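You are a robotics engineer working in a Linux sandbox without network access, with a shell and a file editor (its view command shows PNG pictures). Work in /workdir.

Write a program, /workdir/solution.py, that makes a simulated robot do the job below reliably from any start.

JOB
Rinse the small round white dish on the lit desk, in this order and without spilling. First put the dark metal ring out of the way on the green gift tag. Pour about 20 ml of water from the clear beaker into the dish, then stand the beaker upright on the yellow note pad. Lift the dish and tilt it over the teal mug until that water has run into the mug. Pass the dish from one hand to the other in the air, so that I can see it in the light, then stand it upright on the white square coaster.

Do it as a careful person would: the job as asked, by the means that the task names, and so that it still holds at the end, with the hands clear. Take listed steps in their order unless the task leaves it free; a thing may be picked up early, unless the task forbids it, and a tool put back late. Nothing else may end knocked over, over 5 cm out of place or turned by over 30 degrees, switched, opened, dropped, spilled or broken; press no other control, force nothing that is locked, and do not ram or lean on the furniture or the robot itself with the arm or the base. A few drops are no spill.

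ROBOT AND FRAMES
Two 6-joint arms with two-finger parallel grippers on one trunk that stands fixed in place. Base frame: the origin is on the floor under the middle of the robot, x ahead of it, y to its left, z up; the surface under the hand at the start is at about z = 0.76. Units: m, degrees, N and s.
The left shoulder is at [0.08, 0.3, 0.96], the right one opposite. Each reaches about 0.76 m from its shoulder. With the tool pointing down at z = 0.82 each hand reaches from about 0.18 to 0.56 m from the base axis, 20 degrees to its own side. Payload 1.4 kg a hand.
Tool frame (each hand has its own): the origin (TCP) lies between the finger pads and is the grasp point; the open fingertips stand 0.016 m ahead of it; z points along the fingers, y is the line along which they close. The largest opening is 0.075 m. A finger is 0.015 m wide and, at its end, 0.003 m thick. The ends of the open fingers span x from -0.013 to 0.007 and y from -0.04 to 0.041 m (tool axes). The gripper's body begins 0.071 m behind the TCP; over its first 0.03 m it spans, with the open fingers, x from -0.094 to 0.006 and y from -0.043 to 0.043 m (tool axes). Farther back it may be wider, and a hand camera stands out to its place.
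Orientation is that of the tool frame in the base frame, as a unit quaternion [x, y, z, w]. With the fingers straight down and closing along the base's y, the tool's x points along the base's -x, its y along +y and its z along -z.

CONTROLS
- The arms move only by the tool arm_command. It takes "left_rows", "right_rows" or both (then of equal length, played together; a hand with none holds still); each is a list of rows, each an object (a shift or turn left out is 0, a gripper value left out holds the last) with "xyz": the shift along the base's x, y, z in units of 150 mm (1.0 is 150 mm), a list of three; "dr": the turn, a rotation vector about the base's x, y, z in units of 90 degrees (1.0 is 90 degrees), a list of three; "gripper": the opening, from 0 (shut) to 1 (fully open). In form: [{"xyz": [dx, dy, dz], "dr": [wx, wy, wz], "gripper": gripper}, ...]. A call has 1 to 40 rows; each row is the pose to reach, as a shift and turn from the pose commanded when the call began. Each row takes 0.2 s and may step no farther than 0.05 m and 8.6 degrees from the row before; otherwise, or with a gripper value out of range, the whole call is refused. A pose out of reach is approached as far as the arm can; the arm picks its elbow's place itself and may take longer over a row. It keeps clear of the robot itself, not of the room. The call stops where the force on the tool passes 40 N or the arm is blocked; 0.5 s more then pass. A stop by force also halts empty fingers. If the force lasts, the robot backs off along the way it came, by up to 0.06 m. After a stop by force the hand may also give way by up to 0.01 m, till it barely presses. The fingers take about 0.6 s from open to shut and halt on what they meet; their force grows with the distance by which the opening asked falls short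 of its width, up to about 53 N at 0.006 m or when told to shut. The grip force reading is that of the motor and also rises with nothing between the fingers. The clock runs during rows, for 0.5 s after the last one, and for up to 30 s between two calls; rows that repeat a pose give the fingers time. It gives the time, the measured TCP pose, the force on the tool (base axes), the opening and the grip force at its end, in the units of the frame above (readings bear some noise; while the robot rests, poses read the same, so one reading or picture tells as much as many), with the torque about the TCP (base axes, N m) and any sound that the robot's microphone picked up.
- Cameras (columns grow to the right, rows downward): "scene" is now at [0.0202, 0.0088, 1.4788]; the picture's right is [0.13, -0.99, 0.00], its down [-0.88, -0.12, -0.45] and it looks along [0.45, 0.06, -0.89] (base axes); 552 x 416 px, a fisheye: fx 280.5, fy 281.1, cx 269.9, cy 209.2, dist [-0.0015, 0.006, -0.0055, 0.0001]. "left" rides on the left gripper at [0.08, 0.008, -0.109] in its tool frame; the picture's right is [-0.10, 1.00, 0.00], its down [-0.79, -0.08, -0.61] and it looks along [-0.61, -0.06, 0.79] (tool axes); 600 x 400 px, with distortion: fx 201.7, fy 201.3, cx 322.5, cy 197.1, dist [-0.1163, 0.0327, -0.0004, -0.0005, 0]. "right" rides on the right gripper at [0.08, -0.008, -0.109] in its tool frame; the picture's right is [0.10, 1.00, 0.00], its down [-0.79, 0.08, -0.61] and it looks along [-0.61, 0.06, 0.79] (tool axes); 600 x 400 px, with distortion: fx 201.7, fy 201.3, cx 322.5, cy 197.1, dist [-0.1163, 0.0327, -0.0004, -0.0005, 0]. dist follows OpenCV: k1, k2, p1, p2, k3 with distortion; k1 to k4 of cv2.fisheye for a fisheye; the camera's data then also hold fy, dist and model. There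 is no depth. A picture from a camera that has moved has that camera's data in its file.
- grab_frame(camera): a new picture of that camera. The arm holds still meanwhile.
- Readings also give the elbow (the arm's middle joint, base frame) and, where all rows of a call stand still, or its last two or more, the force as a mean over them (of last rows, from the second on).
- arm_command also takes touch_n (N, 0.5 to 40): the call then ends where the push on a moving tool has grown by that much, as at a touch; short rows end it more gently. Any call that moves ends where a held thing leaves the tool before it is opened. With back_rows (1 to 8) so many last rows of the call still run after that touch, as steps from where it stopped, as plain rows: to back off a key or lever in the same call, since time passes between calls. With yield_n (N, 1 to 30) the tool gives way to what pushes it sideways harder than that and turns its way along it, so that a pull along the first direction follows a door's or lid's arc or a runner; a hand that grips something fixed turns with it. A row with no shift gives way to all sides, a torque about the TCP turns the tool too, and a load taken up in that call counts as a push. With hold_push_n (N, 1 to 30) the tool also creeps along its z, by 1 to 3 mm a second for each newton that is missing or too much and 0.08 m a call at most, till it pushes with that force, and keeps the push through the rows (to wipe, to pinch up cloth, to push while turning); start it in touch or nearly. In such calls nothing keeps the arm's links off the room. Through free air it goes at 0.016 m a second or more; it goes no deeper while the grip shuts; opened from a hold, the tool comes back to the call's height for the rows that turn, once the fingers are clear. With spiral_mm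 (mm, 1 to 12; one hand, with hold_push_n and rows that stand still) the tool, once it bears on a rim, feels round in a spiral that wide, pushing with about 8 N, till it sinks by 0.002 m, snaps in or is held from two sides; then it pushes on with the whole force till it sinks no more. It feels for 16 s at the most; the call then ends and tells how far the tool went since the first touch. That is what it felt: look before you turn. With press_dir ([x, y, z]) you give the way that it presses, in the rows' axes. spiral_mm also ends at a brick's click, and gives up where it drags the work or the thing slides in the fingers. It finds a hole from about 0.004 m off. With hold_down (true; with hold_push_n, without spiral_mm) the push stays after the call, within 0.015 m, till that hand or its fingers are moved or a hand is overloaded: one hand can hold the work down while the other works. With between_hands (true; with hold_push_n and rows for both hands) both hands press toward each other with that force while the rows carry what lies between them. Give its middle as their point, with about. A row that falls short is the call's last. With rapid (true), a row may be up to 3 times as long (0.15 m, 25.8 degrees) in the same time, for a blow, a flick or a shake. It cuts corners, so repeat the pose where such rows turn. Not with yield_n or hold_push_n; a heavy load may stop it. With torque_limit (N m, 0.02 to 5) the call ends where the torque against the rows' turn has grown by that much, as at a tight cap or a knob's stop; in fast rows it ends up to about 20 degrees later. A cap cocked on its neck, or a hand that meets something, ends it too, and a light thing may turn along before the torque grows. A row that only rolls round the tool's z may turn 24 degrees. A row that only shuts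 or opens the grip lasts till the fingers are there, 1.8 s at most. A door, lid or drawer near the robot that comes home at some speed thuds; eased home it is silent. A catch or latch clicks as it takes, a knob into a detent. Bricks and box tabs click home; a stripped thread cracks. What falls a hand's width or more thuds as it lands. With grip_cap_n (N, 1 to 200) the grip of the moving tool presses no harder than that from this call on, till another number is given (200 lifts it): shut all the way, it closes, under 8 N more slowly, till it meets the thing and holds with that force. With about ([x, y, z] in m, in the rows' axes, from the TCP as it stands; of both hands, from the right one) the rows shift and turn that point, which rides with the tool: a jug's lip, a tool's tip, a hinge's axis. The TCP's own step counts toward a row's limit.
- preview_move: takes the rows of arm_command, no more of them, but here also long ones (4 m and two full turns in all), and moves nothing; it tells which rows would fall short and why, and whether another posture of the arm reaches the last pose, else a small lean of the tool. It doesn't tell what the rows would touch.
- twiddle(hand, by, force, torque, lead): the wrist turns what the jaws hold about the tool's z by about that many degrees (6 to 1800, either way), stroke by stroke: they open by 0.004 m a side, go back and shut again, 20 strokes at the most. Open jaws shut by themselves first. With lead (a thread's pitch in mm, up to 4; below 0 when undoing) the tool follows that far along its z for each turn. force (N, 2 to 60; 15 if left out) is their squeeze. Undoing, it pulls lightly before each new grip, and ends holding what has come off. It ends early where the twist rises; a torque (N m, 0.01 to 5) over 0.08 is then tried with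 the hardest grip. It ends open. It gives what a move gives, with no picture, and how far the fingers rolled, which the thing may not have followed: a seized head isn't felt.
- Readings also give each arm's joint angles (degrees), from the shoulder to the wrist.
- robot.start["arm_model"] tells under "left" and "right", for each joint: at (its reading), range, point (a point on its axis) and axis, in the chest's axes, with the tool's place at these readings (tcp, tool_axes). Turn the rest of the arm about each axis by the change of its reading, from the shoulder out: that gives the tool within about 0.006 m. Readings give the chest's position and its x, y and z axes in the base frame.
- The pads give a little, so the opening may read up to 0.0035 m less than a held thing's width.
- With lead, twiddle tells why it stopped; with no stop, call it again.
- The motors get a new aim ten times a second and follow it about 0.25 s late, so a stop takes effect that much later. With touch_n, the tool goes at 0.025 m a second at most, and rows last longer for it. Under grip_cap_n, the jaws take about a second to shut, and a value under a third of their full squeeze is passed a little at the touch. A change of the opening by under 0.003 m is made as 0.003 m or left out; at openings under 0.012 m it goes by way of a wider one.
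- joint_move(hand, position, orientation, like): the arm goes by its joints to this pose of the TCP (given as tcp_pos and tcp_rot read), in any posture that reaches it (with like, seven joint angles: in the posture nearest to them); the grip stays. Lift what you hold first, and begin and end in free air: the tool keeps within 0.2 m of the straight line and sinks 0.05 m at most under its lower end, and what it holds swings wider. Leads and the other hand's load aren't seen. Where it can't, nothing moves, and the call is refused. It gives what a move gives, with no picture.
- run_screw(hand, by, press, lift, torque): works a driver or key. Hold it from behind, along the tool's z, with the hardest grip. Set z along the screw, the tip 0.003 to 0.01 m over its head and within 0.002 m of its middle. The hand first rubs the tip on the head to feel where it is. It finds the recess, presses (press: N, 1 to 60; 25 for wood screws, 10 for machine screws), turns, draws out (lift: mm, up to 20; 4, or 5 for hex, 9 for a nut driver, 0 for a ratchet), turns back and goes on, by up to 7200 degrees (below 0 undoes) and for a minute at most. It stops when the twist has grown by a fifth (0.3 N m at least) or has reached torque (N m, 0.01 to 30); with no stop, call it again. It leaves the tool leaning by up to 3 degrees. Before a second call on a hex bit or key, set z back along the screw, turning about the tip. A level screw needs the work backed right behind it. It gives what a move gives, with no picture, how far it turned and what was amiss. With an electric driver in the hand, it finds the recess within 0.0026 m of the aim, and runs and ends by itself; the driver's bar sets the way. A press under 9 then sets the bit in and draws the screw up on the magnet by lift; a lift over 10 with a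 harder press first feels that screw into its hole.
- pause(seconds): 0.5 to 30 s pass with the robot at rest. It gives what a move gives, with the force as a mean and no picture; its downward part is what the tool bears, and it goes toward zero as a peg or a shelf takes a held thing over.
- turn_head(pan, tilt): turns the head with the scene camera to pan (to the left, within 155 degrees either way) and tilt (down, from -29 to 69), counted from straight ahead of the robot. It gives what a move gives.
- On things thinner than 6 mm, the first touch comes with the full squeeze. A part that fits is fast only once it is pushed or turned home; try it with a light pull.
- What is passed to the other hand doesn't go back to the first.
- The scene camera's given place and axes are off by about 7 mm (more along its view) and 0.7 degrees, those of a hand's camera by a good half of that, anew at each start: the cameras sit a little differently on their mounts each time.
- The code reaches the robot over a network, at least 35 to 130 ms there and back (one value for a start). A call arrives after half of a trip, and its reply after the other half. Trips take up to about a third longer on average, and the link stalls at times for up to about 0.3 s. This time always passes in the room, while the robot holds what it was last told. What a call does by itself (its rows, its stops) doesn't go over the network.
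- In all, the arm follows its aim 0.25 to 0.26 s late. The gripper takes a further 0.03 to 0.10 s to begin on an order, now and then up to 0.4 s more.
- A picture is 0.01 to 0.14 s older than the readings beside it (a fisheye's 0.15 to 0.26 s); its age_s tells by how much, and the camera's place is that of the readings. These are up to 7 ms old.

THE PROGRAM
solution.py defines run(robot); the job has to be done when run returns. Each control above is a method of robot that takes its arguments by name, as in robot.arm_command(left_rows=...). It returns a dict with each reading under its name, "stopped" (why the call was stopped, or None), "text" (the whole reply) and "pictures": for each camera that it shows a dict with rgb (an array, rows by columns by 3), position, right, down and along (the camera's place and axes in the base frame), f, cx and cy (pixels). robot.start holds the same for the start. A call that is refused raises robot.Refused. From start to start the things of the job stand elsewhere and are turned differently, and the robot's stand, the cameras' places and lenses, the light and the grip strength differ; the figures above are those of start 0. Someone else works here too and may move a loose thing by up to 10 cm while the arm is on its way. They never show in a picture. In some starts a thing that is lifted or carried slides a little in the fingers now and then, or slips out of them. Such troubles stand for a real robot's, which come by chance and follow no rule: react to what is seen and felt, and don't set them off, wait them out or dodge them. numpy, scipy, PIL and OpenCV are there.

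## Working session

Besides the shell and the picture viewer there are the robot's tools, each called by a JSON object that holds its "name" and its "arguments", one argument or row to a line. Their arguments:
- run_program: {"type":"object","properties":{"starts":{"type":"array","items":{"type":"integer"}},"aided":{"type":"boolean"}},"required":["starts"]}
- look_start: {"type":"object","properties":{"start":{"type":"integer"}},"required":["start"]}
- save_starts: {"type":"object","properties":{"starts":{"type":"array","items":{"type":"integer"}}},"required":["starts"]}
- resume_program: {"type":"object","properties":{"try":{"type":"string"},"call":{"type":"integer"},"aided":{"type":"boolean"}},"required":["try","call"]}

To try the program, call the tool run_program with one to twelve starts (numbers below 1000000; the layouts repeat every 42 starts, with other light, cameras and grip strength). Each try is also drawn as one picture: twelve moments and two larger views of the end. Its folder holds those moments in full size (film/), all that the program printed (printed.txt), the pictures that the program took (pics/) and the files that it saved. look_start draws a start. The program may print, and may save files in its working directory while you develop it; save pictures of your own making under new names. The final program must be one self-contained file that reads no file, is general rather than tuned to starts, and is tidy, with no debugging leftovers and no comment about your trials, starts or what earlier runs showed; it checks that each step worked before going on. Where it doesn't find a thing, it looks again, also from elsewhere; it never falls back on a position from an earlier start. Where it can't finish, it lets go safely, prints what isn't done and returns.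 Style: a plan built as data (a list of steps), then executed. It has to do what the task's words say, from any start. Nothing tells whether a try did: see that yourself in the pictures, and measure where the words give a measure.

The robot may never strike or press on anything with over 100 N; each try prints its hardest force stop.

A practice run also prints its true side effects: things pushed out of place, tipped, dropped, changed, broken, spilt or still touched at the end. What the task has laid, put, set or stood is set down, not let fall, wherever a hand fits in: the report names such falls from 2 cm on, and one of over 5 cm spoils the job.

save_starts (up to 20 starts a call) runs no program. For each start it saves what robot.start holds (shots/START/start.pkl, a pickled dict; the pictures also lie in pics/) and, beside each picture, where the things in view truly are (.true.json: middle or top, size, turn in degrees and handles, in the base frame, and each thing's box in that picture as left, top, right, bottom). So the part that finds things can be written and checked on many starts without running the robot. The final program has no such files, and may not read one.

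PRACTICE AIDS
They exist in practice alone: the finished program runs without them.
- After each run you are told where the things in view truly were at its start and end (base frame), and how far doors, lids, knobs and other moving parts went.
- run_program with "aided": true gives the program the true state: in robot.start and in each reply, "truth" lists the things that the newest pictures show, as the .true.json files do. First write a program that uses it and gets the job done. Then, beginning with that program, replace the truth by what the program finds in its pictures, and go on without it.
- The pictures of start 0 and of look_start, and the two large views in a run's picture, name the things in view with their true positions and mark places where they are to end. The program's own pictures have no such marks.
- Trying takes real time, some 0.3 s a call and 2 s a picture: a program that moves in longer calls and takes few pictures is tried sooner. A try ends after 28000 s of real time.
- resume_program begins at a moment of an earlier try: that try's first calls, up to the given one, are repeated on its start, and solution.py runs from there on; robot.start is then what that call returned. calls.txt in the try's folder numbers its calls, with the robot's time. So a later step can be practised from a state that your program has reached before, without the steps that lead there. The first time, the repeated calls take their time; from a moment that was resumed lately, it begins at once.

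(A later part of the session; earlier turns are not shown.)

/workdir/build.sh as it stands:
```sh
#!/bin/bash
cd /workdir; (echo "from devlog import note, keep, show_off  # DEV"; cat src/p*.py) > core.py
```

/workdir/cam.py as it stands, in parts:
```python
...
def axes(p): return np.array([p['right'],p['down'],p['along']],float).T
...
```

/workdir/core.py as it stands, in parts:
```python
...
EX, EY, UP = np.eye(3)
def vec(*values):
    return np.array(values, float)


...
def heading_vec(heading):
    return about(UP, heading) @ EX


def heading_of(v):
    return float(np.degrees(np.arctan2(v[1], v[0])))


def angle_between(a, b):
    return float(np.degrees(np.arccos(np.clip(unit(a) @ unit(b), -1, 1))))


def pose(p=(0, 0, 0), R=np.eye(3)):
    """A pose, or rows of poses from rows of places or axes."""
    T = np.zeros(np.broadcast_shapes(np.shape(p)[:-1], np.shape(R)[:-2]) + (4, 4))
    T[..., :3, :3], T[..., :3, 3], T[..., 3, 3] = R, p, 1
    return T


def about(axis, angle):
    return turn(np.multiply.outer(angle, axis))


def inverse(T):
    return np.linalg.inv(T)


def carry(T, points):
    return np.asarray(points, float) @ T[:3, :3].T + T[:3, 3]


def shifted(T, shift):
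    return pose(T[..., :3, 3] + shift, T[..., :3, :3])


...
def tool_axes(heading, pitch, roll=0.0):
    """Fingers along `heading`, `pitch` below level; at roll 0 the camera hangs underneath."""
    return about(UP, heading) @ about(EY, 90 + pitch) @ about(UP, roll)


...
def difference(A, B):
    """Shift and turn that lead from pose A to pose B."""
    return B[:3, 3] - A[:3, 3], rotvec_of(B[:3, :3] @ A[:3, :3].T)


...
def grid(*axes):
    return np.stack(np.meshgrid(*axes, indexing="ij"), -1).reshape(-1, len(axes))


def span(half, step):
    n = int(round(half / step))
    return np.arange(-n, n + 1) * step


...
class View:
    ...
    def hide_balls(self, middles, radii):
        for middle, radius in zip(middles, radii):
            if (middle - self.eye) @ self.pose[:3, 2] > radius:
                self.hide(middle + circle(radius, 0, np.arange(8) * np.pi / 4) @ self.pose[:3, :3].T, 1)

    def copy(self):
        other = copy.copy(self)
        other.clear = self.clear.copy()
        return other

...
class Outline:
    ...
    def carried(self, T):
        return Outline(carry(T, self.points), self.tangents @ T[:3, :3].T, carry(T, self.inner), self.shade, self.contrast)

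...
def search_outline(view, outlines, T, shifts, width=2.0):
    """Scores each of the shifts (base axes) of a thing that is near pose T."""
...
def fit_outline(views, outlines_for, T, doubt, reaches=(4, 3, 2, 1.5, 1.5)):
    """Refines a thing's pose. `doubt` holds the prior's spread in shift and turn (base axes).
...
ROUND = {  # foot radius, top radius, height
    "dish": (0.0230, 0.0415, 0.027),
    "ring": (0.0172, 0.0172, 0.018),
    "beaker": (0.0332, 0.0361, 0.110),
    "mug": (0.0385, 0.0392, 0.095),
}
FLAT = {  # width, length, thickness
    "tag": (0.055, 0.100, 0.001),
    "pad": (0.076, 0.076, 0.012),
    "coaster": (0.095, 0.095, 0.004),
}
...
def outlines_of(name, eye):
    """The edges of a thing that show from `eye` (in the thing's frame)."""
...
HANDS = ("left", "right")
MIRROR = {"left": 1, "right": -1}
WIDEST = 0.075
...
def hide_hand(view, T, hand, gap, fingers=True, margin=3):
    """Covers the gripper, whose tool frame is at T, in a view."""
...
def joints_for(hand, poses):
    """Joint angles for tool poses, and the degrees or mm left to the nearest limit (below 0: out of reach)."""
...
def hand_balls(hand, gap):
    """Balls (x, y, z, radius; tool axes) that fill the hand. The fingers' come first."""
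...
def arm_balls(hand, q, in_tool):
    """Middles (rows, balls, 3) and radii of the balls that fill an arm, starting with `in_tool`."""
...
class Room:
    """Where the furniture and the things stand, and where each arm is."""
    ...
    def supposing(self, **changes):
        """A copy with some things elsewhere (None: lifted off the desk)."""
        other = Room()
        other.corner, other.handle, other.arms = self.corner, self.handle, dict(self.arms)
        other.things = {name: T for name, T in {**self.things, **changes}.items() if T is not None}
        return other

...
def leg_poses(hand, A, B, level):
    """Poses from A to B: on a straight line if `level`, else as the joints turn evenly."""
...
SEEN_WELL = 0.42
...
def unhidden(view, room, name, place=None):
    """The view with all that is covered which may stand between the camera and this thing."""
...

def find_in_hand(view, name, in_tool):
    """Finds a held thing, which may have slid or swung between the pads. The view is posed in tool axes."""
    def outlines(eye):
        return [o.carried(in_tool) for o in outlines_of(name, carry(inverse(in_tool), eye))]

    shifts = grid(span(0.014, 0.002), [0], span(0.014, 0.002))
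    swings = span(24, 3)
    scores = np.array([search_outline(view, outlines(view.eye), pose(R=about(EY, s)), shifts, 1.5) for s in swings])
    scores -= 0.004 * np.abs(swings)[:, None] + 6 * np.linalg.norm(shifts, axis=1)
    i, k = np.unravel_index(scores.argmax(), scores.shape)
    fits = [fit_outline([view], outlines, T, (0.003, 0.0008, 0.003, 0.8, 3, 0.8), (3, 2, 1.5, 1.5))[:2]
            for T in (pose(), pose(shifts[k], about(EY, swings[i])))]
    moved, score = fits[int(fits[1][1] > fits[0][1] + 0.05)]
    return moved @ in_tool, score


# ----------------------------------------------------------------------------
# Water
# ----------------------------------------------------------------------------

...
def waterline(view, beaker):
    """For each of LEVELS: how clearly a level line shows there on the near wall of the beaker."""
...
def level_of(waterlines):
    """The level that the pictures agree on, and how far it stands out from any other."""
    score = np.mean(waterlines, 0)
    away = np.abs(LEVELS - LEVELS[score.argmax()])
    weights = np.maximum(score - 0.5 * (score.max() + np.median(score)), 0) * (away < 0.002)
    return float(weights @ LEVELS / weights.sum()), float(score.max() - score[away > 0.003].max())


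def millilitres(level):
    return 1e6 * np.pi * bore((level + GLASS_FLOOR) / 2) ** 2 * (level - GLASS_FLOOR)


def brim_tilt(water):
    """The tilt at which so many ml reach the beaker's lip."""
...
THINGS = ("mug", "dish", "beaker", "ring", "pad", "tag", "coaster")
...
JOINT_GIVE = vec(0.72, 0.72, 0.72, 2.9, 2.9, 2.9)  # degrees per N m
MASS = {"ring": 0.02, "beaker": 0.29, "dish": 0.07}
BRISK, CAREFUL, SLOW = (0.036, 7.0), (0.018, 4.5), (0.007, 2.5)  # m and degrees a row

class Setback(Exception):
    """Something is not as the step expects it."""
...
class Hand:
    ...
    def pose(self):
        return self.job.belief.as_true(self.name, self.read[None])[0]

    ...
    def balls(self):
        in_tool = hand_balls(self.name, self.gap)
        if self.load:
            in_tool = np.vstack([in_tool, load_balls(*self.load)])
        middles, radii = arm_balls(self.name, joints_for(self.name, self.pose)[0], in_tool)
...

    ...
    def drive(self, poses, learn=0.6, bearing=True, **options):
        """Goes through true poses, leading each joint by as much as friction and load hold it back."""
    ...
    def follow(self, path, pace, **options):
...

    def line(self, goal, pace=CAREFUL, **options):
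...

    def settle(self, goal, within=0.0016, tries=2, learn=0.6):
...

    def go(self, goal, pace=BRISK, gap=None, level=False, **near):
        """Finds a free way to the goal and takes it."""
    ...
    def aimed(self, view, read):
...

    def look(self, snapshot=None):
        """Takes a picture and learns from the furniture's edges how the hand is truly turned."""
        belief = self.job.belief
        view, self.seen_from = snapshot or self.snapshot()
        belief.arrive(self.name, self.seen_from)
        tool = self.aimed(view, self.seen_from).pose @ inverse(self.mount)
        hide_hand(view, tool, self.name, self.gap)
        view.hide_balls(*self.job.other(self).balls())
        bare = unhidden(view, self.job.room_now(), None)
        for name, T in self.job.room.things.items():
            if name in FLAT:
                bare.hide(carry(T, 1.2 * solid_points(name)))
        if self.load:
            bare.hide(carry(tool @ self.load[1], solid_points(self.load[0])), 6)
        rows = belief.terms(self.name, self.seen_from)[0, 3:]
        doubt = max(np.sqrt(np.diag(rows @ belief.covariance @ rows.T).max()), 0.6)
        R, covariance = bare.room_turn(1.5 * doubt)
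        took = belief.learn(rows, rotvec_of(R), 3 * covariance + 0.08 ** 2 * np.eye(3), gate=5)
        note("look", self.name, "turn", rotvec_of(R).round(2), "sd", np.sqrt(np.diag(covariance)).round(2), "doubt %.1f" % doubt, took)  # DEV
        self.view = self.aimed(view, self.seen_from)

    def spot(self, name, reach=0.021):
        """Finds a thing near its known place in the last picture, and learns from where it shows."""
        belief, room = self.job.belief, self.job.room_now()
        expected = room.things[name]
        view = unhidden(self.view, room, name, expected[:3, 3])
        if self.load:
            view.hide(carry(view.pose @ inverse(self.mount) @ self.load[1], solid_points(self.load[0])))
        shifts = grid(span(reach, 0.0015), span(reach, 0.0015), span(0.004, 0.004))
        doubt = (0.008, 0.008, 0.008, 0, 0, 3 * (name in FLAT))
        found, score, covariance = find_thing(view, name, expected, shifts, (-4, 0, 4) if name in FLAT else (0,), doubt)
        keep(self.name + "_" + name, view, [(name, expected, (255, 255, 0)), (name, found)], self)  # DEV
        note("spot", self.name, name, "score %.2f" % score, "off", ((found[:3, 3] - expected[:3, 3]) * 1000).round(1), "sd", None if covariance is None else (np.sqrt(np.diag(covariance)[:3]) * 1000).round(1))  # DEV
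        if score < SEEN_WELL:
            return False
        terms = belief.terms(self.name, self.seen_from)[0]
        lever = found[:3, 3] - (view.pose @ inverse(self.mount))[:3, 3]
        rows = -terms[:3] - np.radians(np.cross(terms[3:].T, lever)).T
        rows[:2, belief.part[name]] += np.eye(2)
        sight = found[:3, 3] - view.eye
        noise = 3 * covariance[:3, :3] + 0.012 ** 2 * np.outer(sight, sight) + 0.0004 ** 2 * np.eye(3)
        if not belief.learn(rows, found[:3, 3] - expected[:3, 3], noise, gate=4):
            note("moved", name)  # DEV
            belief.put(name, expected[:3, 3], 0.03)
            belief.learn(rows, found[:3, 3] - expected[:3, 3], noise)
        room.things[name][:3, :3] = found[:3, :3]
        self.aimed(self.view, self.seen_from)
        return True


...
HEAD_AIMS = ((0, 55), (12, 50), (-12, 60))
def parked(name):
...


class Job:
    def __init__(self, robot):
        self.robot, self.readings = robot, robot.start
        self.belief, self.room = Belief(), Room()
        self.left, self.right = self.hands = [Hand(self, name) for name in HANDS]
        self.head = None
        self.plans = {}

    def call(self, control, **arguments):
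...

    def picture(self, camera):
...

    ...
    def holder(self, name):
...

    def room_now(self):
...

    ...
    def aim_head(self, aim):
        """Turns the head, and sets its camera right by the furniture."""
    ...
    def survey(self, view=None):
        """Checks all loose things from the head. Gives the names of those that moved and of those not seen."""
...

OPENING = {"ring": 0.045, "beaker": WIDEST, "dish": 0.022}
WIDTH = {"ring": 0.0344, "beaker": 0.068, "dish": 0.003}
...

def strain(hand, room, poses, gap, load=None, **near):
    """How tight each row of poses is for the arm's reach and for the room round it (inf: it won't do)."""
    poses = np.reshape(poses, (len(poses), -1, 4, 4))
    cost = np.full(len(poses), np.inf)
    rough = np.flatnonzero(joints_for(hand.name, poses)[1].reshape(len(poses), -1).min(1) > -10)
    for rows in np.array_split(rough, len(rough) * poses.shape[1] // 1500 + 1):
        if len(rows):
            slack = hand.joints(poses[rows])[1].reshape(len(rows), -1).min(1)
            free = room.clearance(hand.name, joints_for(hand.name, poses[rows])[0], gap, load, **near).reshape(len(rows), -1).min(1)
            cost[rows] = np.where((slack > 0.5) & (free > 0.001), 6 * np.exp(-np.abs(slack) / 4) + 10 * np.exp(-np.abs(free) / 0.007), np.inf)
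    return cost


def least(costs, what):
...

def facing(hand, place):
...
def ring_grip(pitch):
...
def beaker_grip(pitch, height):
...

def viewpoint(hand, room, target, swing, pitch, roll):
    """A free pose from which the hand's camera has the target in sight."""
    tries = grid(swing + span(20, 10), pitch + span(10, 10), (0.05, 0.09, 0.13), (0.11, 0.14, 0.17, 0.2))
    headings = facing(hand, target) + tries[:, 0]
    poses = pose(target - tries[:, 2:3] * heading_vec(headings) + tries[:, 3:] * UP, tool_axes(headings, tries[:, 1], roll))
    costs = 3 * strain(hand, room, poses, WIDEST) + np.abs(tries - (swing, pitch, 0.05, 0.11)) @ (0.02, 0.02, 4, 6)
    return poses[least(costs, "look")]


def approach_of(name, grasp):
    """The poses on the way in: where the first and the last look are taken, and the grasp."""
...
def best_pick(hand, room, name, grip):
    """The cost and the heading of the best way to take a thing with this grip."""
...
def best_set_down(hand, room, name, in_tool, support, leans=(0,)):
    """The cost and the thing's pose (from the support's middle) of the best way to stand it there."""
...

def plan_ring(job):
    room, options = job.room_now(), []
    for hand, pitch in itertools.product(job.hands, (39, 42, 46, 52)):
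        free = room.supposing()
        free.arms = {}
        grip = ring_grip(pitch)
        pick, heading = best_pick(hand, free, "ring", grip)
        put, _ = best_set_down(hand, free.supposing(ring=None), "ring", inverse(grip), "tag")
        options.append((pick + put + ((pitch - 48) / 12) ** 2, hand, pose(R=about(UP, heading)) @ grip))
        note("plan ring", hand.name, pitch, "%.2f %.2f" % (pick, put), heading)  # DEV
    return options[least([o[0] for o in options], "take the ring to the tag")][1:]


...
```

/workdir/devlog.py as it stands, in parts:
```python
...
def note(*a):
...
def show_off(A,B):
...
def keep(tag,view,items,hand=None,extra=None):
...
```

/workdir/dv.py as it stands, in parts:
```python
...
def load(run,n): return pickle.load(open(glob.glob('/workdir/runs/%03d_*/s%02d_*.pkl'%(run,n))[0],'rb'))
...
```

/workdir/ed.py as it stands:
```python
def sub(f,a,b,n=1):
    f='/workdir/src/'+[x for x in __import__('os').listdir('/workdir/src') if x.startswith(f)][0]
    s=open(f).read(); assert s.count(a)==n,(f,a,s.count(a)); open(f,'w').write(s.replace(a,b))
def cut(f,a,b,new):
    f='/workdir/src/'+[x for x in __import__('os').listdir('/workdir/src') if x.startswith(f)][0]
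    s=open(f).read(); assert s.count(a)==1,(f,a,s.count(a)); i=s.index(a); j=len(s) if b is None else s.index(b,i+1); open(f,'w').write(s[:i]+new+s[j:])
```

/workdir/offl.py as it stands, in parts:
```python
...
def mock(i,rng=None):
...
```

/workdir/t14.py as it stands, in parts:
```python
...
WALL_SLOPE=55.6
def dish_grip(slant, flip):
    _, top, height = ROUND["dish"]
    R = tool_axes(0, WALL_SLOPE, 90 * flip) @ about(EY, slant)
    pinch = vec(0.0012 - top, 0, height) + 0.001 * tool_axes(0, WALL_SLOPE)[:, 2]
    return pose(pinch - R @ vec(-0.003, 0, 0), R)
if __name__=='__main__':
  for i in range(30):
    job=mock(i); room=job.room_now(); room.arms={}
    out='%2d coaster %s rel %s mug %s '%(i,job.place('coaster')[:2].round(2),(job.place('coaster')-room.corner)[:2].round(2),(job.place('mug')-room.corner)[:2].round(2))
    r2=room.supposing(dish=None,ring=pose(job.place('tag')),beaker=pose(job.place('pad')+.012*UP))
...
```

View /workdir/v/m.png

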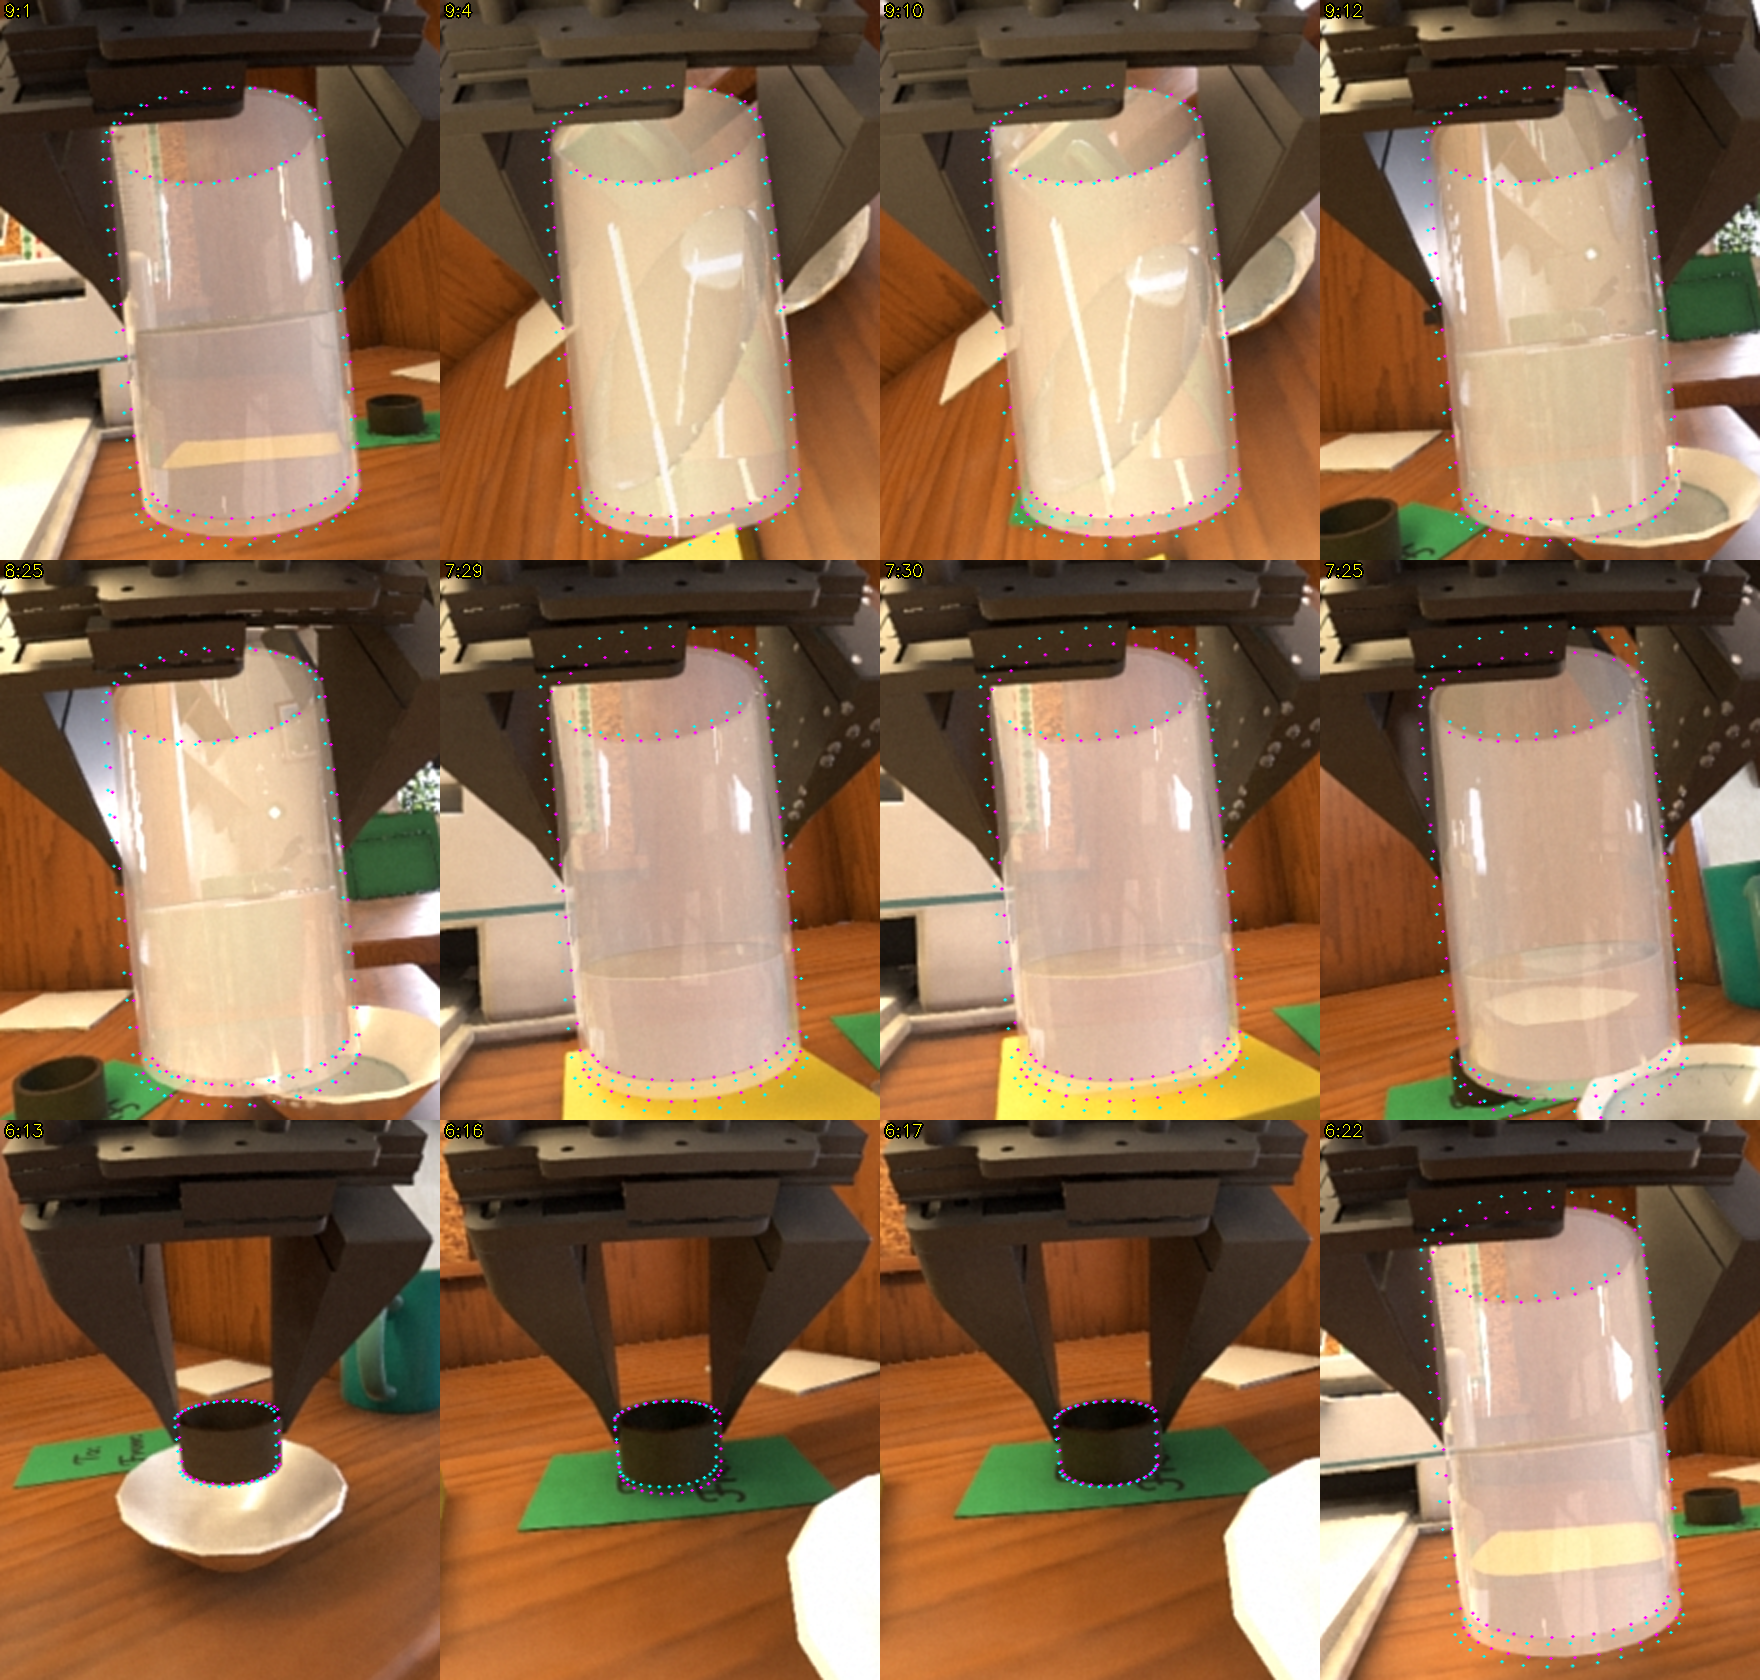

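```bash
cd /workdir; python3 - <<'E'
from ed import *
cut('p5','def find_in_hand','\n\n# ----','''def find_in_hand(view, name, in_tool):
    """Finds a held thing, which may have slid or swung between the pads. The view is posed in tool axes.

    Gives its pose in the tool and a score. The known pose stays unless another fits clearly better.
    """
    def outlines(eye):
        return [o.carried(in_tool) for o in outlines_of(name, carry(inverse(in_tool), eye))]

    shifts, swings = grid(span(0.014, 0.002), [0], span(0.014, 0.002)), span(24, 3)
    scores = np.array([search_outline(view, outlines(view.eye), pose(R=about(EY, s)), shifts, 1.5) for s in swings])
    scores -= 0.004 * np.abs(swings)[:, None] + 6 * np.linalg.norm(shifts, axis=1)
    i, k = np.unravel_index(scores.argmax(), scores.shape)
    best = in_tool, fit_outline([view], outlines, pose(), np.zeros(6), (2,))[1]
    for start in (pose(), pose(shifts[k], about(EY, swings[i]))):
        moved, score, _ = fit_outline([view], outlines, start, (0.003, 0.001, 0.003, 1, 3, 1), (4, 3, 2, 1.5, 1.5))
        if score > max(best[1] + 0.08, 0.55):
            best = moved @ in_tool, score
    return best
''')
sub('p6','''        tool = self.aimed(view, self.seen_from).pose @ inverse(self.mount)
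        hide_hand(view, tool, self.name, self.gap)
        view.hide_balls(*self.job.other(self).balls())
''','''        tool = self.aimed(view, self.seen_from).pose @ inverse(self.mount)
        view.hide_balls(*self.job.other(self).balls())
        if self.load:
            self.check_load(view.copy())
        hide_hand(view, tool, self.name, self.gap)
''')
sub('p6','''    def spot(self, name, reach=0.021):
        """Finds a thing near its known place in the last picture, and learns from where it shows."""
        belief, room = self.job.belief, self.job.room_now()
        expected = room.things[name]
        view = unhidden(self.view, room, name, expected[:3, 3])
''','''    def check_load(self, view):
        """Makes sure that the thing is still held, and learns how it lies between the fingers."""
        name, in_tool = self.load
        view.pose = self.mount
        hide_hand(view, pose(), self.name, self.gap, fingers=name != "beaker")
        found, score = find_in_hand(view, name, in_tool)
        keep(self.name + "_held", view, [(name, in_tool, (255, 255, 0)), (name, found)], self)  # DEV
        note("held", self.name, name, "score %.2f" % score, "moved", *show_off(found, in_tool), "gap", self.gap)  # DEV
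        if not self.grips(name):
            raise Setback(f"the {name} has left the {self.name} hand")
        self.load = name, found

    def grips(self, name):
        low, high = HELD_GAP[name]
        return low <= self.gap <= high

    def find(self, name, expected, reach):
        """Looks for a thing near the expected pose in the last picture. Gives its pose, a score and the covariance."""
        view = unhidden(self.view, self.job.room_now(), name, expected[:3, 3])
''')
sub('p6','''        if score < SEEN_WELL:
            return False
        terms = belief.terms(self.name, self.seen_from)[0]
        lever = found[:3, 3] - (view.pose @ inverse(self.mount))[:3, 3]''','''        return found, score, covariance

    def spot(self, name, reach=0.021):
        """Finds a thing near its known place in the last picture, and learns from where it shows."""
        belief, room, view = self.job.belief, self.job.room_now(), self.view
        expected = room.things[name]
        found, score, covariance = self.find(name, expected, reach)
        if score < SEEN_WELL:
            return False
        terms = belief.terms(self.name, self.seen_from)[0]
        lever = found[:3, 3] - (view.pose @ inverse(self.mount))[:3, 3]''')
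sub('p6','MASS = {"ring": 0.02, "beaker": 0.29, "dish": 0.07}','''MASS = {"ring": 0.02, "beaker": 0.29, "dish": 0.07}
HELD_GAP = {"ring": (0.028, 0.039), "beaker": (0.062, 0.073), "dish": (0.0005, 0.011)}''')
cut('p8','OPENING = ','def strain','''OPENING = {"ring": 0.045, "beaker": WIDEST, "dish": 0.02}
FINGERTIP = vec(0.006, 0, 0.016)
DISH_SLOPE = 55.6


''')
sub('p8','''def viewpoint(''','''def dish_grip(slant, flip):
    """A pinch on the wall. `flip` is the side of the camera, and `slant` lowers the hand toward that side."""
    _, top, height = ROUND["dish"]
    R = tool_axes(0, DISH_SLOPE, 90 * flip) @ about(EY, -slant)
    on_wall = vec(0.0012 - top, 0, height) + 0.007 * tool_axes(0, DISH_SLOPE)[:, 2]
    return pose(on_wall - R @ vec(0.00014 * slant - 0.008, 0, 0.006), R)


def viewpoint(''')
cut('p8','def plan_ring',None,'''def best_of(options, what):
    """Of rows that begin with a cost, the rest of the cheapest."""
    return options[least([option[0] for option in options], what)][1:]


def plan_ring(job):
    room, options = job.room_now().supposing(), []
    for hand, pitch in itertools.product(job.hands, (39, 42, 46, 52)):
        grip = ring_grip(pitch)
        pick, heading = best_pick(hand, room, "ring", grip)
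        put, _ = best_set_down(hand, room.supposing(ring=None), "ring", inverse(grip), "tag")
        options.append((pick + put + ((pitch - 48) / 12) ** 2, hand, pose(R=about(UP, heading)) @ grip))
        note("plan ring", hand.name, pitch, "%.2f %.2f" % (pick, put), heading)  # DEV
    return best_of(options, "take the ring to the tag")


def plan_beaker(job):
    room, options = job.room_now().supposing(), []
    lifted = room.supposing(beaker=None)
    for hand, pitch, height in itertools.product(job.hands, (28, 33, 38), (0.055, 0.065)):
        grip = beaker_grip(pitch, height)
        pick, heading = best_pick(hand, room, "beaker", grip)
        if np.isfinite(pick):
            put, _ = best_set_down(hand, lifted, "beaker", inverse(grip), "pad")
            pour = best_pour(hand, lifted, grip)[0]
            cost = pick + put + pour + ((pitch - 28) / 12) ** 2 + 30 * (height - 0.055)
            options.append((cost, hand, pose(R=about(UP, heading)) @ grip))
            note("plan beaker", hand.name, pitch, height, "%.2f %.2f %.2f" % (pick, put, pour), heading)  # DEV
    return best_of(options, "take the beaker to the dish and the pad")


def plan_dish(job):
    """The hand that lifts the dish has to reach the mug, and the other one the coaster."""
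    room, options = job.room_now().supposing(), []
    lifted = room.supposing(dish=None)
    for hand in job.hands:
        later = 0 if "passed" in job.done else min(o[0] for o in last_grips(job.other(hand), lifted))
        for slant, flip in itertools.product((0, 20), (1, -1)):
            grip = dish_grip(slant, flip)
            pick, heading = best_pick(hand, room, "dish", grip)
            grip = pose(R=about(UP, heading)) @ grip
            if np.isfinite(pick):
                then = (best_set_down(hand, lifted, "dish", inverse(grip), "coaster")[0] if "passed" in job.done else
                        0 if "emptied" in job.done else best_emptying(hand, lifted, grip, heading_of(grip[:3, 2]))[0])
                options.append((pick + then + later + (slant / 30) ** 2, hand, grip))
                note("plan dish", hand.name, slant, flip, "%.2f %.2f %.2f" % (pick, then, later), heading)  # DEV
    return best_of([o for o in options if job.done.get("passed", o[1].name) == o[1].name], "take the dish")


def last_grips(hand, room):
    """The grips with which a hand may take the dish over, each with the cost of reaching the coaster."""
    grips = [(slant, dish_grip(slant, flip)) for slant in (-10, 0, 15, 30, 45) for flip in (1, -1)]
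    return [(best_set_down(hand, room, "dish", inverse(grip), "coaster")[0] + (slant / 35) ** 2, grip) for slant, grip in grips]


def tipped(name, lips, headings, tilts, sides):
    """Poses of a vessel that is tilted toward `headings`, with the rim's point at angle `sides` placed at `lips`."""
    _, top, height = ROUND[name]
    return pose(lips, about(UP, headings) @ about(EY, tilts)) @ pose(-vec(top, 0, height), about(UP, -sides))


def over_dish(dish, heading, side, tilts):
    """Poses of the beaker with its lip over the dish, as low as its wall and its foot allow."""
    height = ROUND["beaker"][2]
    _, dish_top, dish_height = ROUND["dish"]
    slope = np.radians(np.clip(tilts, 1, 89))
    over_rim = dish_height + 0.011 + np.minimum(dish_top / np.tan(slope), height * np.cos(slope))
    over_desk = 0.013 + height * np.cos(slope)
    lips = dish + np.multiply.outer(np.maximum(over_rim, over_desk), UP) + 0.002 * heading_vec(heading)
    return tipped("beaker", lips, heading, tilts, side)


def over_mug(mug, heading, side, tilts):
    """Poses of the dish with its lip over the mug, as low as its wall allows."""
    wall = ROUND["dish"][2] / np.sin(np.radians(DISH_SLOPE))
    rise = ROUND["mug"][2] + 0.012 + wall * np.sin(np.radians(np.maximum(DISH_SLOPE - np.asarray(tilts), 0)))
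    return tipped("dish", mug + np.multiply.outer(rise, UP) + 0.008 * heading_vec(heading), heading, tilts, side)


def best_pour(hand, room, grip):
    """The cost, heading and side of the best way to pour from the beaker. No finger lies under the lip."""
    dish, hand_sign = room.place("dish"), MIRROR[hand.name]
    tries = grid(span(60, 10), (20, 35, 50, 60))
    headings = facing(hand, dish) + hand_sign * (tries[:, 0] - 30 - tries[:, 1])
    sides = heading_of(grip[:3, 2]) - hand_sign * tries[:, 1]
    poses = np.array([over_dish(dish, h, s, vec(0, 30, 50, 65, 80)) for h, s in zip(headings, sides)]) @ grip
    costs = strain(hand, room, poses, 0.07, ("beaker", inverse(grip)), target=("dish",), low=True)
    costs += (tries[:, 0] / 40) ** 2 + ((tries[:, 1] - 50) / 20) ** 2
    return costs.min(), headings[costs.argmin()], sides[costs.argmin()]


def best_emptying(hand, room, grip, tool_heading):
    """The cost, heading and side of the best way to tip the dish over the mug, away from the fingers."""
    tries = grid(span(90, 15), span(80, 20))
    sides = heading_of(-grip[:3, 3]) + tries[:, 1]
    headings = tool_heading + tries[:, 0] + sides - heading_of(grip[:3, 2])
    poses = np.array([over_mug(room.place("mug"), h, s, vec(0, 30, 55, 75, EMPTYING_TILT)) for h, s in zip(headings, sides)]) @ grip
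    costs = strain(hand, room, poses, 0.004, ("dish", inverse(grip)), target=("mug",))
    costs += (tries[:, 0] / 90) ** 2 + (tries[:, 1] / 120) ** 2
    return costs.min(), headings[costs.argmin()], sides[costs.argmin()]


def plan_passing(job, giver):
    """Where the giver holds the dish out, and the taker's grip (for the dish's place, unturned)."""
    taker, room = job.other(giver), job.room_now().supposing()
    held, headings, options = inverse(giver.load[1]), np.arange(0, 360, 10), []
    held = pose(R=about(UP, -heading_of(-held[:3, 3]))) @ held
    apart = np.abs((headings[:, None] - headings) % 360 - 180)
    grips = sorted(last_grips(taker, room), key=lambda option: option[0])[:3]
    for place in grid((0.42, 0.46), (-0.02, 0.03), (0.93,)):
        turns = pose(place, about(UP, headings))
        give = strain(giver, room, turns @ held, 0.004, giver.load) + (((headings + 60 * MIRROR[giver.name] + 180) % 360 - 180) / 60) ** 2
        for later, grip in grips:
            ways = approach_of("dish", turns @ grip)
            costs = give[:, None] + strain(taker, room, ways, OPENING["dish"]) + (apart / 35) ** 2 + later
            for i, k in zip(*np.unravel_index(np.argsort(costs, axis=None)[:4], costs.shape)):
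                both = room.supposing()
                middles, radii = arm_balls(giver.name, joints_for(giver.name, turns[i] @ held)[0], hand_balls(giver.name, OPENING["dish"]))
                both.arms = {giver.name: (middles[0], radii)}
                cost = costs[i, k] + strain(taker, both, ways[k][None], OPENING["dish"])[0]
                options.append((cost, turns[i] @ held, pose(R=about(UP, headings[k])) @ grip))
    note("plan passing", np.round(sorted(o[0] for o in options)[:4], 2))  # DEV
    return best_of(options, "pass the dish")
''')
sub('p8','DISH_SLOPE = 55.6\n','DISH_SLOPE = 55.6\nEMPTYING_TILT = 88\n')
sub('p4','''        """A copy with some things elsewhere (None: lifted off the desk)."""
        other = Room()
        other.corner, other.handle, other.arms = self.corner, self.handle, dict(self.arms)''','''        """A copy without the arms and with some things elsewhere (None: lifted off the desk)."""
        other = Room()
        other.corner, other.handle = self.corner, self.handle''')
sub('p7','self.plans = {}','self.done = {}')
E
cat > src/p9_steps.py <<'E'


# ----------------------------------------------------------------------------
# The steps
# ----------------------------------------------------------------------------

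PLANNERS = {"ring": plan_ring, "beaker": plan_beaker, "dish": plan_dish}
FIRST_LOOKS = ((0, 72, 0), (20, 50, 55), (-15, 60, -55))  # swing, pitch and roll


def park(hand):
    if np.linalg.norm(difference(hand.pose, parked(hand.name))[0]) > 0.03:
        hand.go(parked(hand.name))


def find_everything(job):
    if job.room.corner is None:
        for hand in job.hands:
            hand.follow(leg_poses(hand.name, hand.pose, parked(hand.name), False), BRISK)
    for aim in HEAD_AIMS:
        view = job.aim_head(aim)
        if view is not None:
            job.survey(view)
        if all(name in job.room.things or job.holder(name) for name in THINGS):
            return
    raise Setback("not found: " + ", ".join(name for name in THINGS if name not in job.room.things))


def calibrate(job, name):
    hand = job.hands[HANDS.index(name)]
    snapshots = []
    for swing, pitch, roll in FIRST_LOOKS:
        hand.go(viewpoint(hand, job.room_now(), job.place("dish"), swing * MIRROR[name], pitch, roll), gap=WIDEST)
        snapshots.append(hand.snapshot())
    if hand.calibrate([view for view, _ in snapshots]) < SEEN_WELL:
        raise Setback(f"the {name} camera doesn't show the fingers")
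    for snapshot in snapshots:
        hand.look(snapshot)
        hand.spot("dish", 0.036)
    park(hand)


def sight(hand, name):
    """Looks for a thing with a hand, and makes sure that it is still about where the plan has it."""
    job = hand.job
    before = job.place(name)
    hand.look()
    if name == "ring" and np.linalg.norm((job.place("dish") - before)[:2]) < 0.02:
        hand.spot("dish")
    if not hand.spot(name) or np.linalg.norm(job.place(name) - before) > 0.015:
        raise Setback(f"the {name} is not where it was")


def holding(job, name):
    """The hand that holds the thing, after picking it up if need be."""
    if job.holder(name):
        return job.holder(name)
    job.survey()
    hand, grip = PLANNERS[name](job)
    park(job.other(hand))

    def way_in():
        return approach_of(name, pose(job.place(name)) @ grip)

    hand.go(way_in()[0], gap=OPENING[name])
    sight(hand, name)
    hand.line(way_in()[1])
    sight(hand, name)
    hand.settle(way_in()[1], 0.002, 1)
    hand.line(way_in()[2], SLOW, learn=0)
    hand.settle(way_in()[2], 0.002, 1, learn=0)
    hand.grip(0)
    if not hand.grips(name):
        hand.grip(OPENING[name])
        hand.line(way_in()[0])
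        raise Setback(f"the fingers missed the {name}")
    hand.load = name, inverse(hand.pose) @ pose(job.place(name))
    del job.room.things[name]
    hand.line(shifted(hand.pose, 0.04 * UP), SLOW)
    hand.look()
    return hand


def set_down(job, name, support):
    hand = holding(job, name)
    job.survey()
    cost, thing = best_set_down(hand, job.room_now(), name, hand.load[1], support, (0, 10, 20) if name == "dish" else (0,))
    least([cost], f"stand the {name} on the {support}")
    note("set down", name, "cost %.2f" % cost, thing[:3, 3])  # DEV

    def above(rise):
        return shifted(thing, job.place(support) + rise * UP) @ inverse(hand.load[1])

    hand.go(above(0.04), CAREFUL, level=True)
    sight(hand, support)
    hand.line(above(0.008), SLOW)
    hand.look()
    hand.spot(support)
    hand.settle(above(0.008))
    hand.line(above(-0.002), SLOW, learn=0)
    hand.line(above(-0.002), SLOW, learn=0, bearing=False)
    stood = pose(hand.held[:3, 3] * vec(1, 1, 0) + (job.place(support)[2] + FLAT[support][2]) * UP)
    hand.grip(OPENING[name])
    hand.load = None
    job.put(name, stood, 0.003)
    hand.follow(approach_of(name, hand.pose)[1::-1], CAREFUL)
    hand.look()
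    if not hand.spot(name):
        raise Setback(f"the {name} doesn't show on the {support}")
    park(hand)


def pour(job, wanted):
    """Pours in short, quick dips: a slow trickle would cling to the beaker and run down its wall."""
    hand = holding(job, "beaker")
    job.survey()
    cost, heading, side = best_pour(hand, job.room_now(), inverse(hand.load[1]))
    least([cost], "pour")
    note("pour plan %.2f" % cost, heading - facing(hand, job.place("dish")), heading_of(inverse(hand.load[1])[:3, 2]) - side)  # DEV

    def tilted(tilts):
        return over_dish(job.place("dish"), heading, side, np.asarray(tilts, float)) @ inverse(hand.load[1])

    def gauge():
        views = []
        for tilt, back, rise in ((0, 0.05, 0.04), (10, 0.02, 0.01)):
            hand.go(shifted(tilted(tilt), rise * UP - back * heading_vec(heading)), CAREFUL, level=True)
            sight(hand, "dish")
            views.append((hand.view, hand.pose))
            keep("gauge", hand.view, [], hand)  # DEV
        level, margin = level_of([waterline(view, T @ hand.load[1]) for view, T in views])
        note("LEVEL %.1f margin %.2f ml %.1f" % (level * 1000, margin, millilitres(level)), [np.round(level_of([waterline(view, T @ hand.load[1])]), 4) for view, T in views])  # DEV
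        if margin < 0.15:
            raise Setback("the water's level doesn't show")
        return millilitres(level)

    water = gauge()
    full = job.done.setdefault("water at first", water)
    for _ in range(3):
        missing = wanted - (full - water)
        if missing < 0.18 * wanted:
            return
        brim = brim_tilt(water)
        hand.follow(tilted(np.linspace(10, brim - 6, 9)), CAREFUL)
        hand.look()
        hand.spot("dish")
        hand.settle(tilted(brim - 6), 0.002)
        excess = 8.5 * (missing / 21) ** 0.55
        note("PULSE brim %.1f excess %.1f tilt now %.1f" % (brim, excess, angle_between(hand.held[:3, 2], UP)))  # DEV
        hand.drive(tilted(brim + vec(excess / 2 - 3, excess, excess, excess, excess - 7, excess - 14, -12)), learn=0)
        hand.follow(tilted(np.linspace(brim - 12, 10, 8)), CAREFUL)
        water = gauge()
        note("POURED %.1f" % (full - water))  # DEV
    raise Setback("too little water came out")


def empty_dish(job):
    hand = holding(job, "dish")
    job.survey()
    cost, heading, side = best_emptying(hand, job.room_now(), inverse(hand.load[1]), heading_of(hand.pose[:3, 2]))
    least([cost], "tilt the dish over the mug")
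    note("emptying plan %.2f" % cost, heading, side - heading_of(-inverse(hand.load[1])[:3, 3]))  # DEV

    def tilted(tilts):
        return over_mug(job.place("mug"), heading, side, np.asarray(tilts, float)) @ inverse(hand.load[1])

    hand.go(shifted(tilted(0), 0.02 * UP), CAREFUL, level=True)
    sight(hand, "mug")
    hand.follow(tilted([0, 10, 20]), CAREFUL)
    hand.look()
    hand.spot("mug")
    hand.settle(tilted(20), 0.002)
    hand.follow(tilted(np.linspace(20, EMPTYING_TILT, 15)), CAREFUL)
    job.call("pause", seconds=2)
    hand.look(); hand.spot("mug")  # DEV
    hand.follow(tilted(np.linspace(EMPTYING_TILT, 0, 15)), BRISK)
    hand.look()
    job.done["emptied"] = True


def pass_dish(job):
    giver = holding(job, "dish")
    taker = job.other(giver)
    held_out, grip = plan_passing(job, giver)
    giver.go(held_out, CAREFUL, level=True)
    giver.look()
    giver.settle(held_out, 0.003)
    dish = giver.held

    def way_in():
        return approach_of("dish", pose(dish[:3, 3]) @ grip)

    taker.go(way_in()[0], gap=OPENING["dish"])
    for stop in (1, 2):
        taker.look()
        dish, score, _ = taker.find("dish", dish, 0.018)
        if score < SEEN_WELL:
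            raise Setback(f"the {taker.name} camera doesn't show the dish")
        taker.settle(way_in()[stop - 1], 0.004 / stop, stop - 1)
        taker.line(way_in()[stop], SLOW, learn=0.6 * (stop == 1))
    taker.settle(way_in()[2], 0.002, 1, learn=0)
    taker.grip(0)
    if not taker.grips("dish"):
        taker.grip(OPENING["dish"])
        taker.line(way_in()[0])
        raise Setback("the second hand missed the dish")
    taker.load = "dish", inverse(taker.pose) @ dish
    taker.look()
    giver.grip(OPENING["dish"])
    giver.load = None
    job.done["passed"] = taker.name
    giver.follow(approach_of("dish", giver.pose)[1::-1], CAREFUL)
    taker.look()
    park(giver)
E
./build.sh; cat > t18.py <<'E'
from offl import *
import sys
for i in (range(30) if len(sys.argv)<2 else map(int,sys.argv[1:])):
    job=mock(i); L=[]; core.note=lambda *a:L.append(a); t=time.time(); out='%2d'%i
    try:
        job.put('ring',pose(job.place('tag')),.002)
        h,g=plan_beaker(job); r=job.room_now().supposing(beaker=None); c,hd,sd=best_pour(h,r,g); out+=' beaker %s p%2.0f pour %.1f hd %4.0f spin %3.0f %.1fs'%(h.name[0],-np.degrees(np.arcsin(g[2,2])),c,hd-facing(h,job.place('dish')),heading_of(g[:3,2])-sd,time.time()-t)
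        job.put('beaker',pose(job.place('pad')+.012*UP),.002); t=time.time(); L.clear()
        h,g=plan_dish(job); b=min((l for l in L if l[1]==h.name),key=lambda l:sum(map(float,l[4].split()))+(l[2]/30)**2); out+=' | dish %s %d %2d [%s] hd %4.0f %.1fs'%(h.name[0],b[2],b[3],b[4],b[5],time.time()-t)
        del job.room.things['dish']; h.load='dish',inverse(g)
        c,hd,sd=best_emptying(h,job.room_now(),g,heading_of(g[:3,2])); out+=' | tip hd %4.0f side %3.0f'%(hd,sd-heading_of(-g[:3,3])); t=time.time()
        T,g2=plan_passing(job,h); d=T@h.load[1]; out+=' | pass %.1f at %s give %4.0f take %4.0f %.1fs'%(L[-1][1][0],d[:2,3].round(2),heading_of(d[:3,3]-T[:3,3]),heading_of(-g2[:3,3]),time.time()-t)
    except Setback as e: out+=' | '+str(e)
    print(out,flush=True)
E
python3 t18.py
```

```text
 0 beaker l p28 pour 0.4 hd  -60 spin  50 0.8s | dish l 0  1 [0.11 0.48 0.27] hd  -33 0.4s | tip hd   50 side  80 | pass 1.2 at [ 0.42 -0.02] give  -70 take   89 0.3s
 1 beaker l p28 pour 0.1 hd  -70 spin  50 0.8s | dish l 0  1 [0.11 0.38 0.94] hd  -33 1.4s | tip hd   45 side  60 | there is no room to pass the dish
 2 beaker l p28 pour 0.4 hd  -60 spin  50 0.8s | dish l 20  1 [0.15 0.56 1.74] hd   -1 1.0s | tip hd   54 side  80 | pass 11.6 at [0.42 0.03] give  -60 take   81 0.9s
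 3 beaker r p28 pour 0.7 hd   50 spin -50 0.9s | dish l 0 -1 [0.11 0.64 0.17] hd  -42 0.8s | tip hd -140 side -80 | pass 0.6 at [0.42 0.03] give  -80 take   89 0.2s
 4 beaker l p28 pour 0.2 hd  -70 spin  50 0.8s | dish l 0  1 [0.11 0.48 0.40] hd  -33 0.6s | tip hd   50 side  80 | pass 10.5 at [0.42 0.03] give  -70 take   59 0.3s
 5 beaker l p28 pour 0.3 hd  -60 spin  50 0.8s | dish l 0  1 [0.11 0.89 1.24] hd  -37 1.5s | tip hd   47 side  80 | there is no room to pass the dish
 6 beaker r p28 pour 0.1 hd   70 spin -50 0.8s | dish r 0  1 [0.11 0.74 4.39] hd   29 0.4s | tip hd   93 side  60 | pass 4.6 at [ 0.42 -0.02] give   60 take -112 0.2s
 7 beaker l p28 pour 0.1 hd  -70 spin  50 0.9s | dish l 0  1 [0.11 0.49 1.18] hd  -37 1.2s | tip hd   47 side  80 | there is no room to pass the dish
 8 beaker l p28 pour 0.7 hd  -50 spin  50 0.8s | dish r 0 -1 [0.25 0.52 0.10] hd   23 0.5s | tip hd  -71 side -60 | pass 1.7 at [0.42 0.03] give   70 take  -69 0.2s
 9 beaker l p28 pour 0.7 hd  -50 spin  50 0.8s | dish r 0 -1 [0.15 0.54 0.14] hd   28 0.8s | tip hd  -66 side -60 | pass 3.0 at [0.42 0.03] give   70 take  -59 0.2s
10 beaker l p28 pour 0.3 hd  -70 spin  50 0.8s | dish l 0  1 [0.11 0.61 0.78] hd  -38 1.0s | tip hd   46 side  80 | there is no room to pass the dish
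11 beaker l p28 pour 0.4 hd  -60 spin  50 0.8s | dish l 0  1 [0.11 0.55 0.09] hd  -33 0.6s | tip hd   50 side  80 | pass 1.7 at [ 0.42 -0.02] give  -70 take   69 0.2s
12 beaker l p28 pour 0.6 hd -110 spin  60 0.9s | dish r 0 -1 [0.20 0.52 0.40] hd   18 0.4s | tip hd   89 side  60 | pass 2.9 at [0.42 0.03] give   70 take  -59 0.2s
13 beaker r p28 pour 0.3 hd   60 spin -50 0.9s | dish r 0  1 [0.11 0.85 0.11] hd   43 0.8s | tip hd  -59 side -60 | pass 0.9 at [0.42 0.03] give   90 take  -69 0.2s
14 beaker l p28 pour 0.5 hd  -60 spin  50 0.8s | dish l 20 -1 [0.15 0.33 0.76] hd  -75 0.4s | tip hd -145 side -80 | pass 1.6 at [0.42 0.03] give -100 take   59 0.3s
15 beaker l p28 pour 0.8 hd -110 spin  60 0.8s | dish l 0  1 [0.11 0.49 0.28] hd  -38 0.6s | tip hd   46 side  80 | pass 1.1 at [ 0.42 -0.02] give  -70 take   89 0.3s
16 beaker l p28 pour 1.4 hd  -70 spin  50 0.9s | dish l 0  1 [0.11 0.38 0.87] hd  -37 0.9s | tip hd   42 side  60 | there is no room to pass the dish
17 beaker r p28 pour 0.6 hd   70 spin -50 0.8s | dish l 20  1 [0.15 0.96 0.36] hd   -9 0.7s | tip hd   31 side  80 | pass 9.7 at [0.42 0.03] give  -60 take   81 0.6s
18 beaker l p28 pour 0.6 hd  -60 spin  50 0.7s | dish r 0  1 [0.11 0.30 1.46] hd   34 1.0s | tip hd   98 side  60 | pass 2.1 at [ 0.42 -0.02] give   60 take -111 0.4s
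19 beaker l p28 pour 0.6 hd  -60 spin  50 0.8s | dish l 0 -1 [0.11 0.67 1.61] hd  -38 0.7s | tip hd -137 side -80 | pass 1.9 at [0.42 0.03] give  -60 take  111 0.4s
20 beaker l p28 pour 0.4 hd  -60 spin  50 0.8s | dish r 0 -1 [0.25 0.52 2.38] hd   24 1.6s | tip hd  -70 side -60 | pass 3.0 at [0.42 0.03] give   60 take -112 0.7s
21 beaker l p28 pour 0.4 hd  -60 spin  50 0.8s | dish l 0  1 [0.11 0.49 0.46] hd  -33 1.2s | tip hd   50 side  80 | there is no room to pass the dish
22 beaker l p28 pour 0.2 hd  -70 spin  50 0.7s | dish r 0 -1 [0.20 0.52 0.09] hd   19 0.8s | tip hd  -74 side -60 | pass 1.7 at [0.42 0.03] give   70 take  -69 0.2s
23 beaker l p28 pour 0.5 hd  -60 spin  50 0.8s | dish r 0 -1 [0.53 0.52 0.26] hd   33 0.7s | tip hd  -61 side -60 | pass 2.3 at [0.42 0.03] give   70 take  -69 0.2s
24 beaker l p28 pour 0.4 hd  -60 spin  50 0.8s | dish l 0  1 [0.11 0.51 0.70] hd  -42 0.9s | tip hd   27 side  80 | pass 10.6 at [0.42 0.03] give  -70 take   59 0.6s
25 beaker l p28 pour 0.6 hd  -60 spin  50 0.9s | dish r 0 -1 [0.20 0.57 1.09] hd   28 1.5s | tip hd  -66 side -60 | there is no room to pass the dish
26 beaker l p28 pour 0.6 hd  -50 spin  50 0.8s | dish l 20 -1 [0.15 0.32 0.68] hd  -71 0.9s | tip hd -136 side -60 | pass 1.9 at [0.42 0.03] give -110 take   71 0.7s
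27 beaker l p28 pour 0.5 hd  -60 spin  50 0.9s | dish l 20 -1 [0.15 0.60 0.38] hd  -74 1.3s | tip hd -144 side -80 | pass 1.7 at [0.42 0.03] give -110 take   61 0.8s
28 beaker l p28 pour 0.7 hd  -50 spin  50 0.9s | dish r 0 -1 [0.11 0.82 0.15] hd   38 0.8s | tip hd  -76 side -80 | pass 1.7 at [0.42 0.03] give   70 take  -69 0.2s
29 beaker l p28 pour 0.5 hd  -60 spin  50 0.7s | there is no room to take the dish
```

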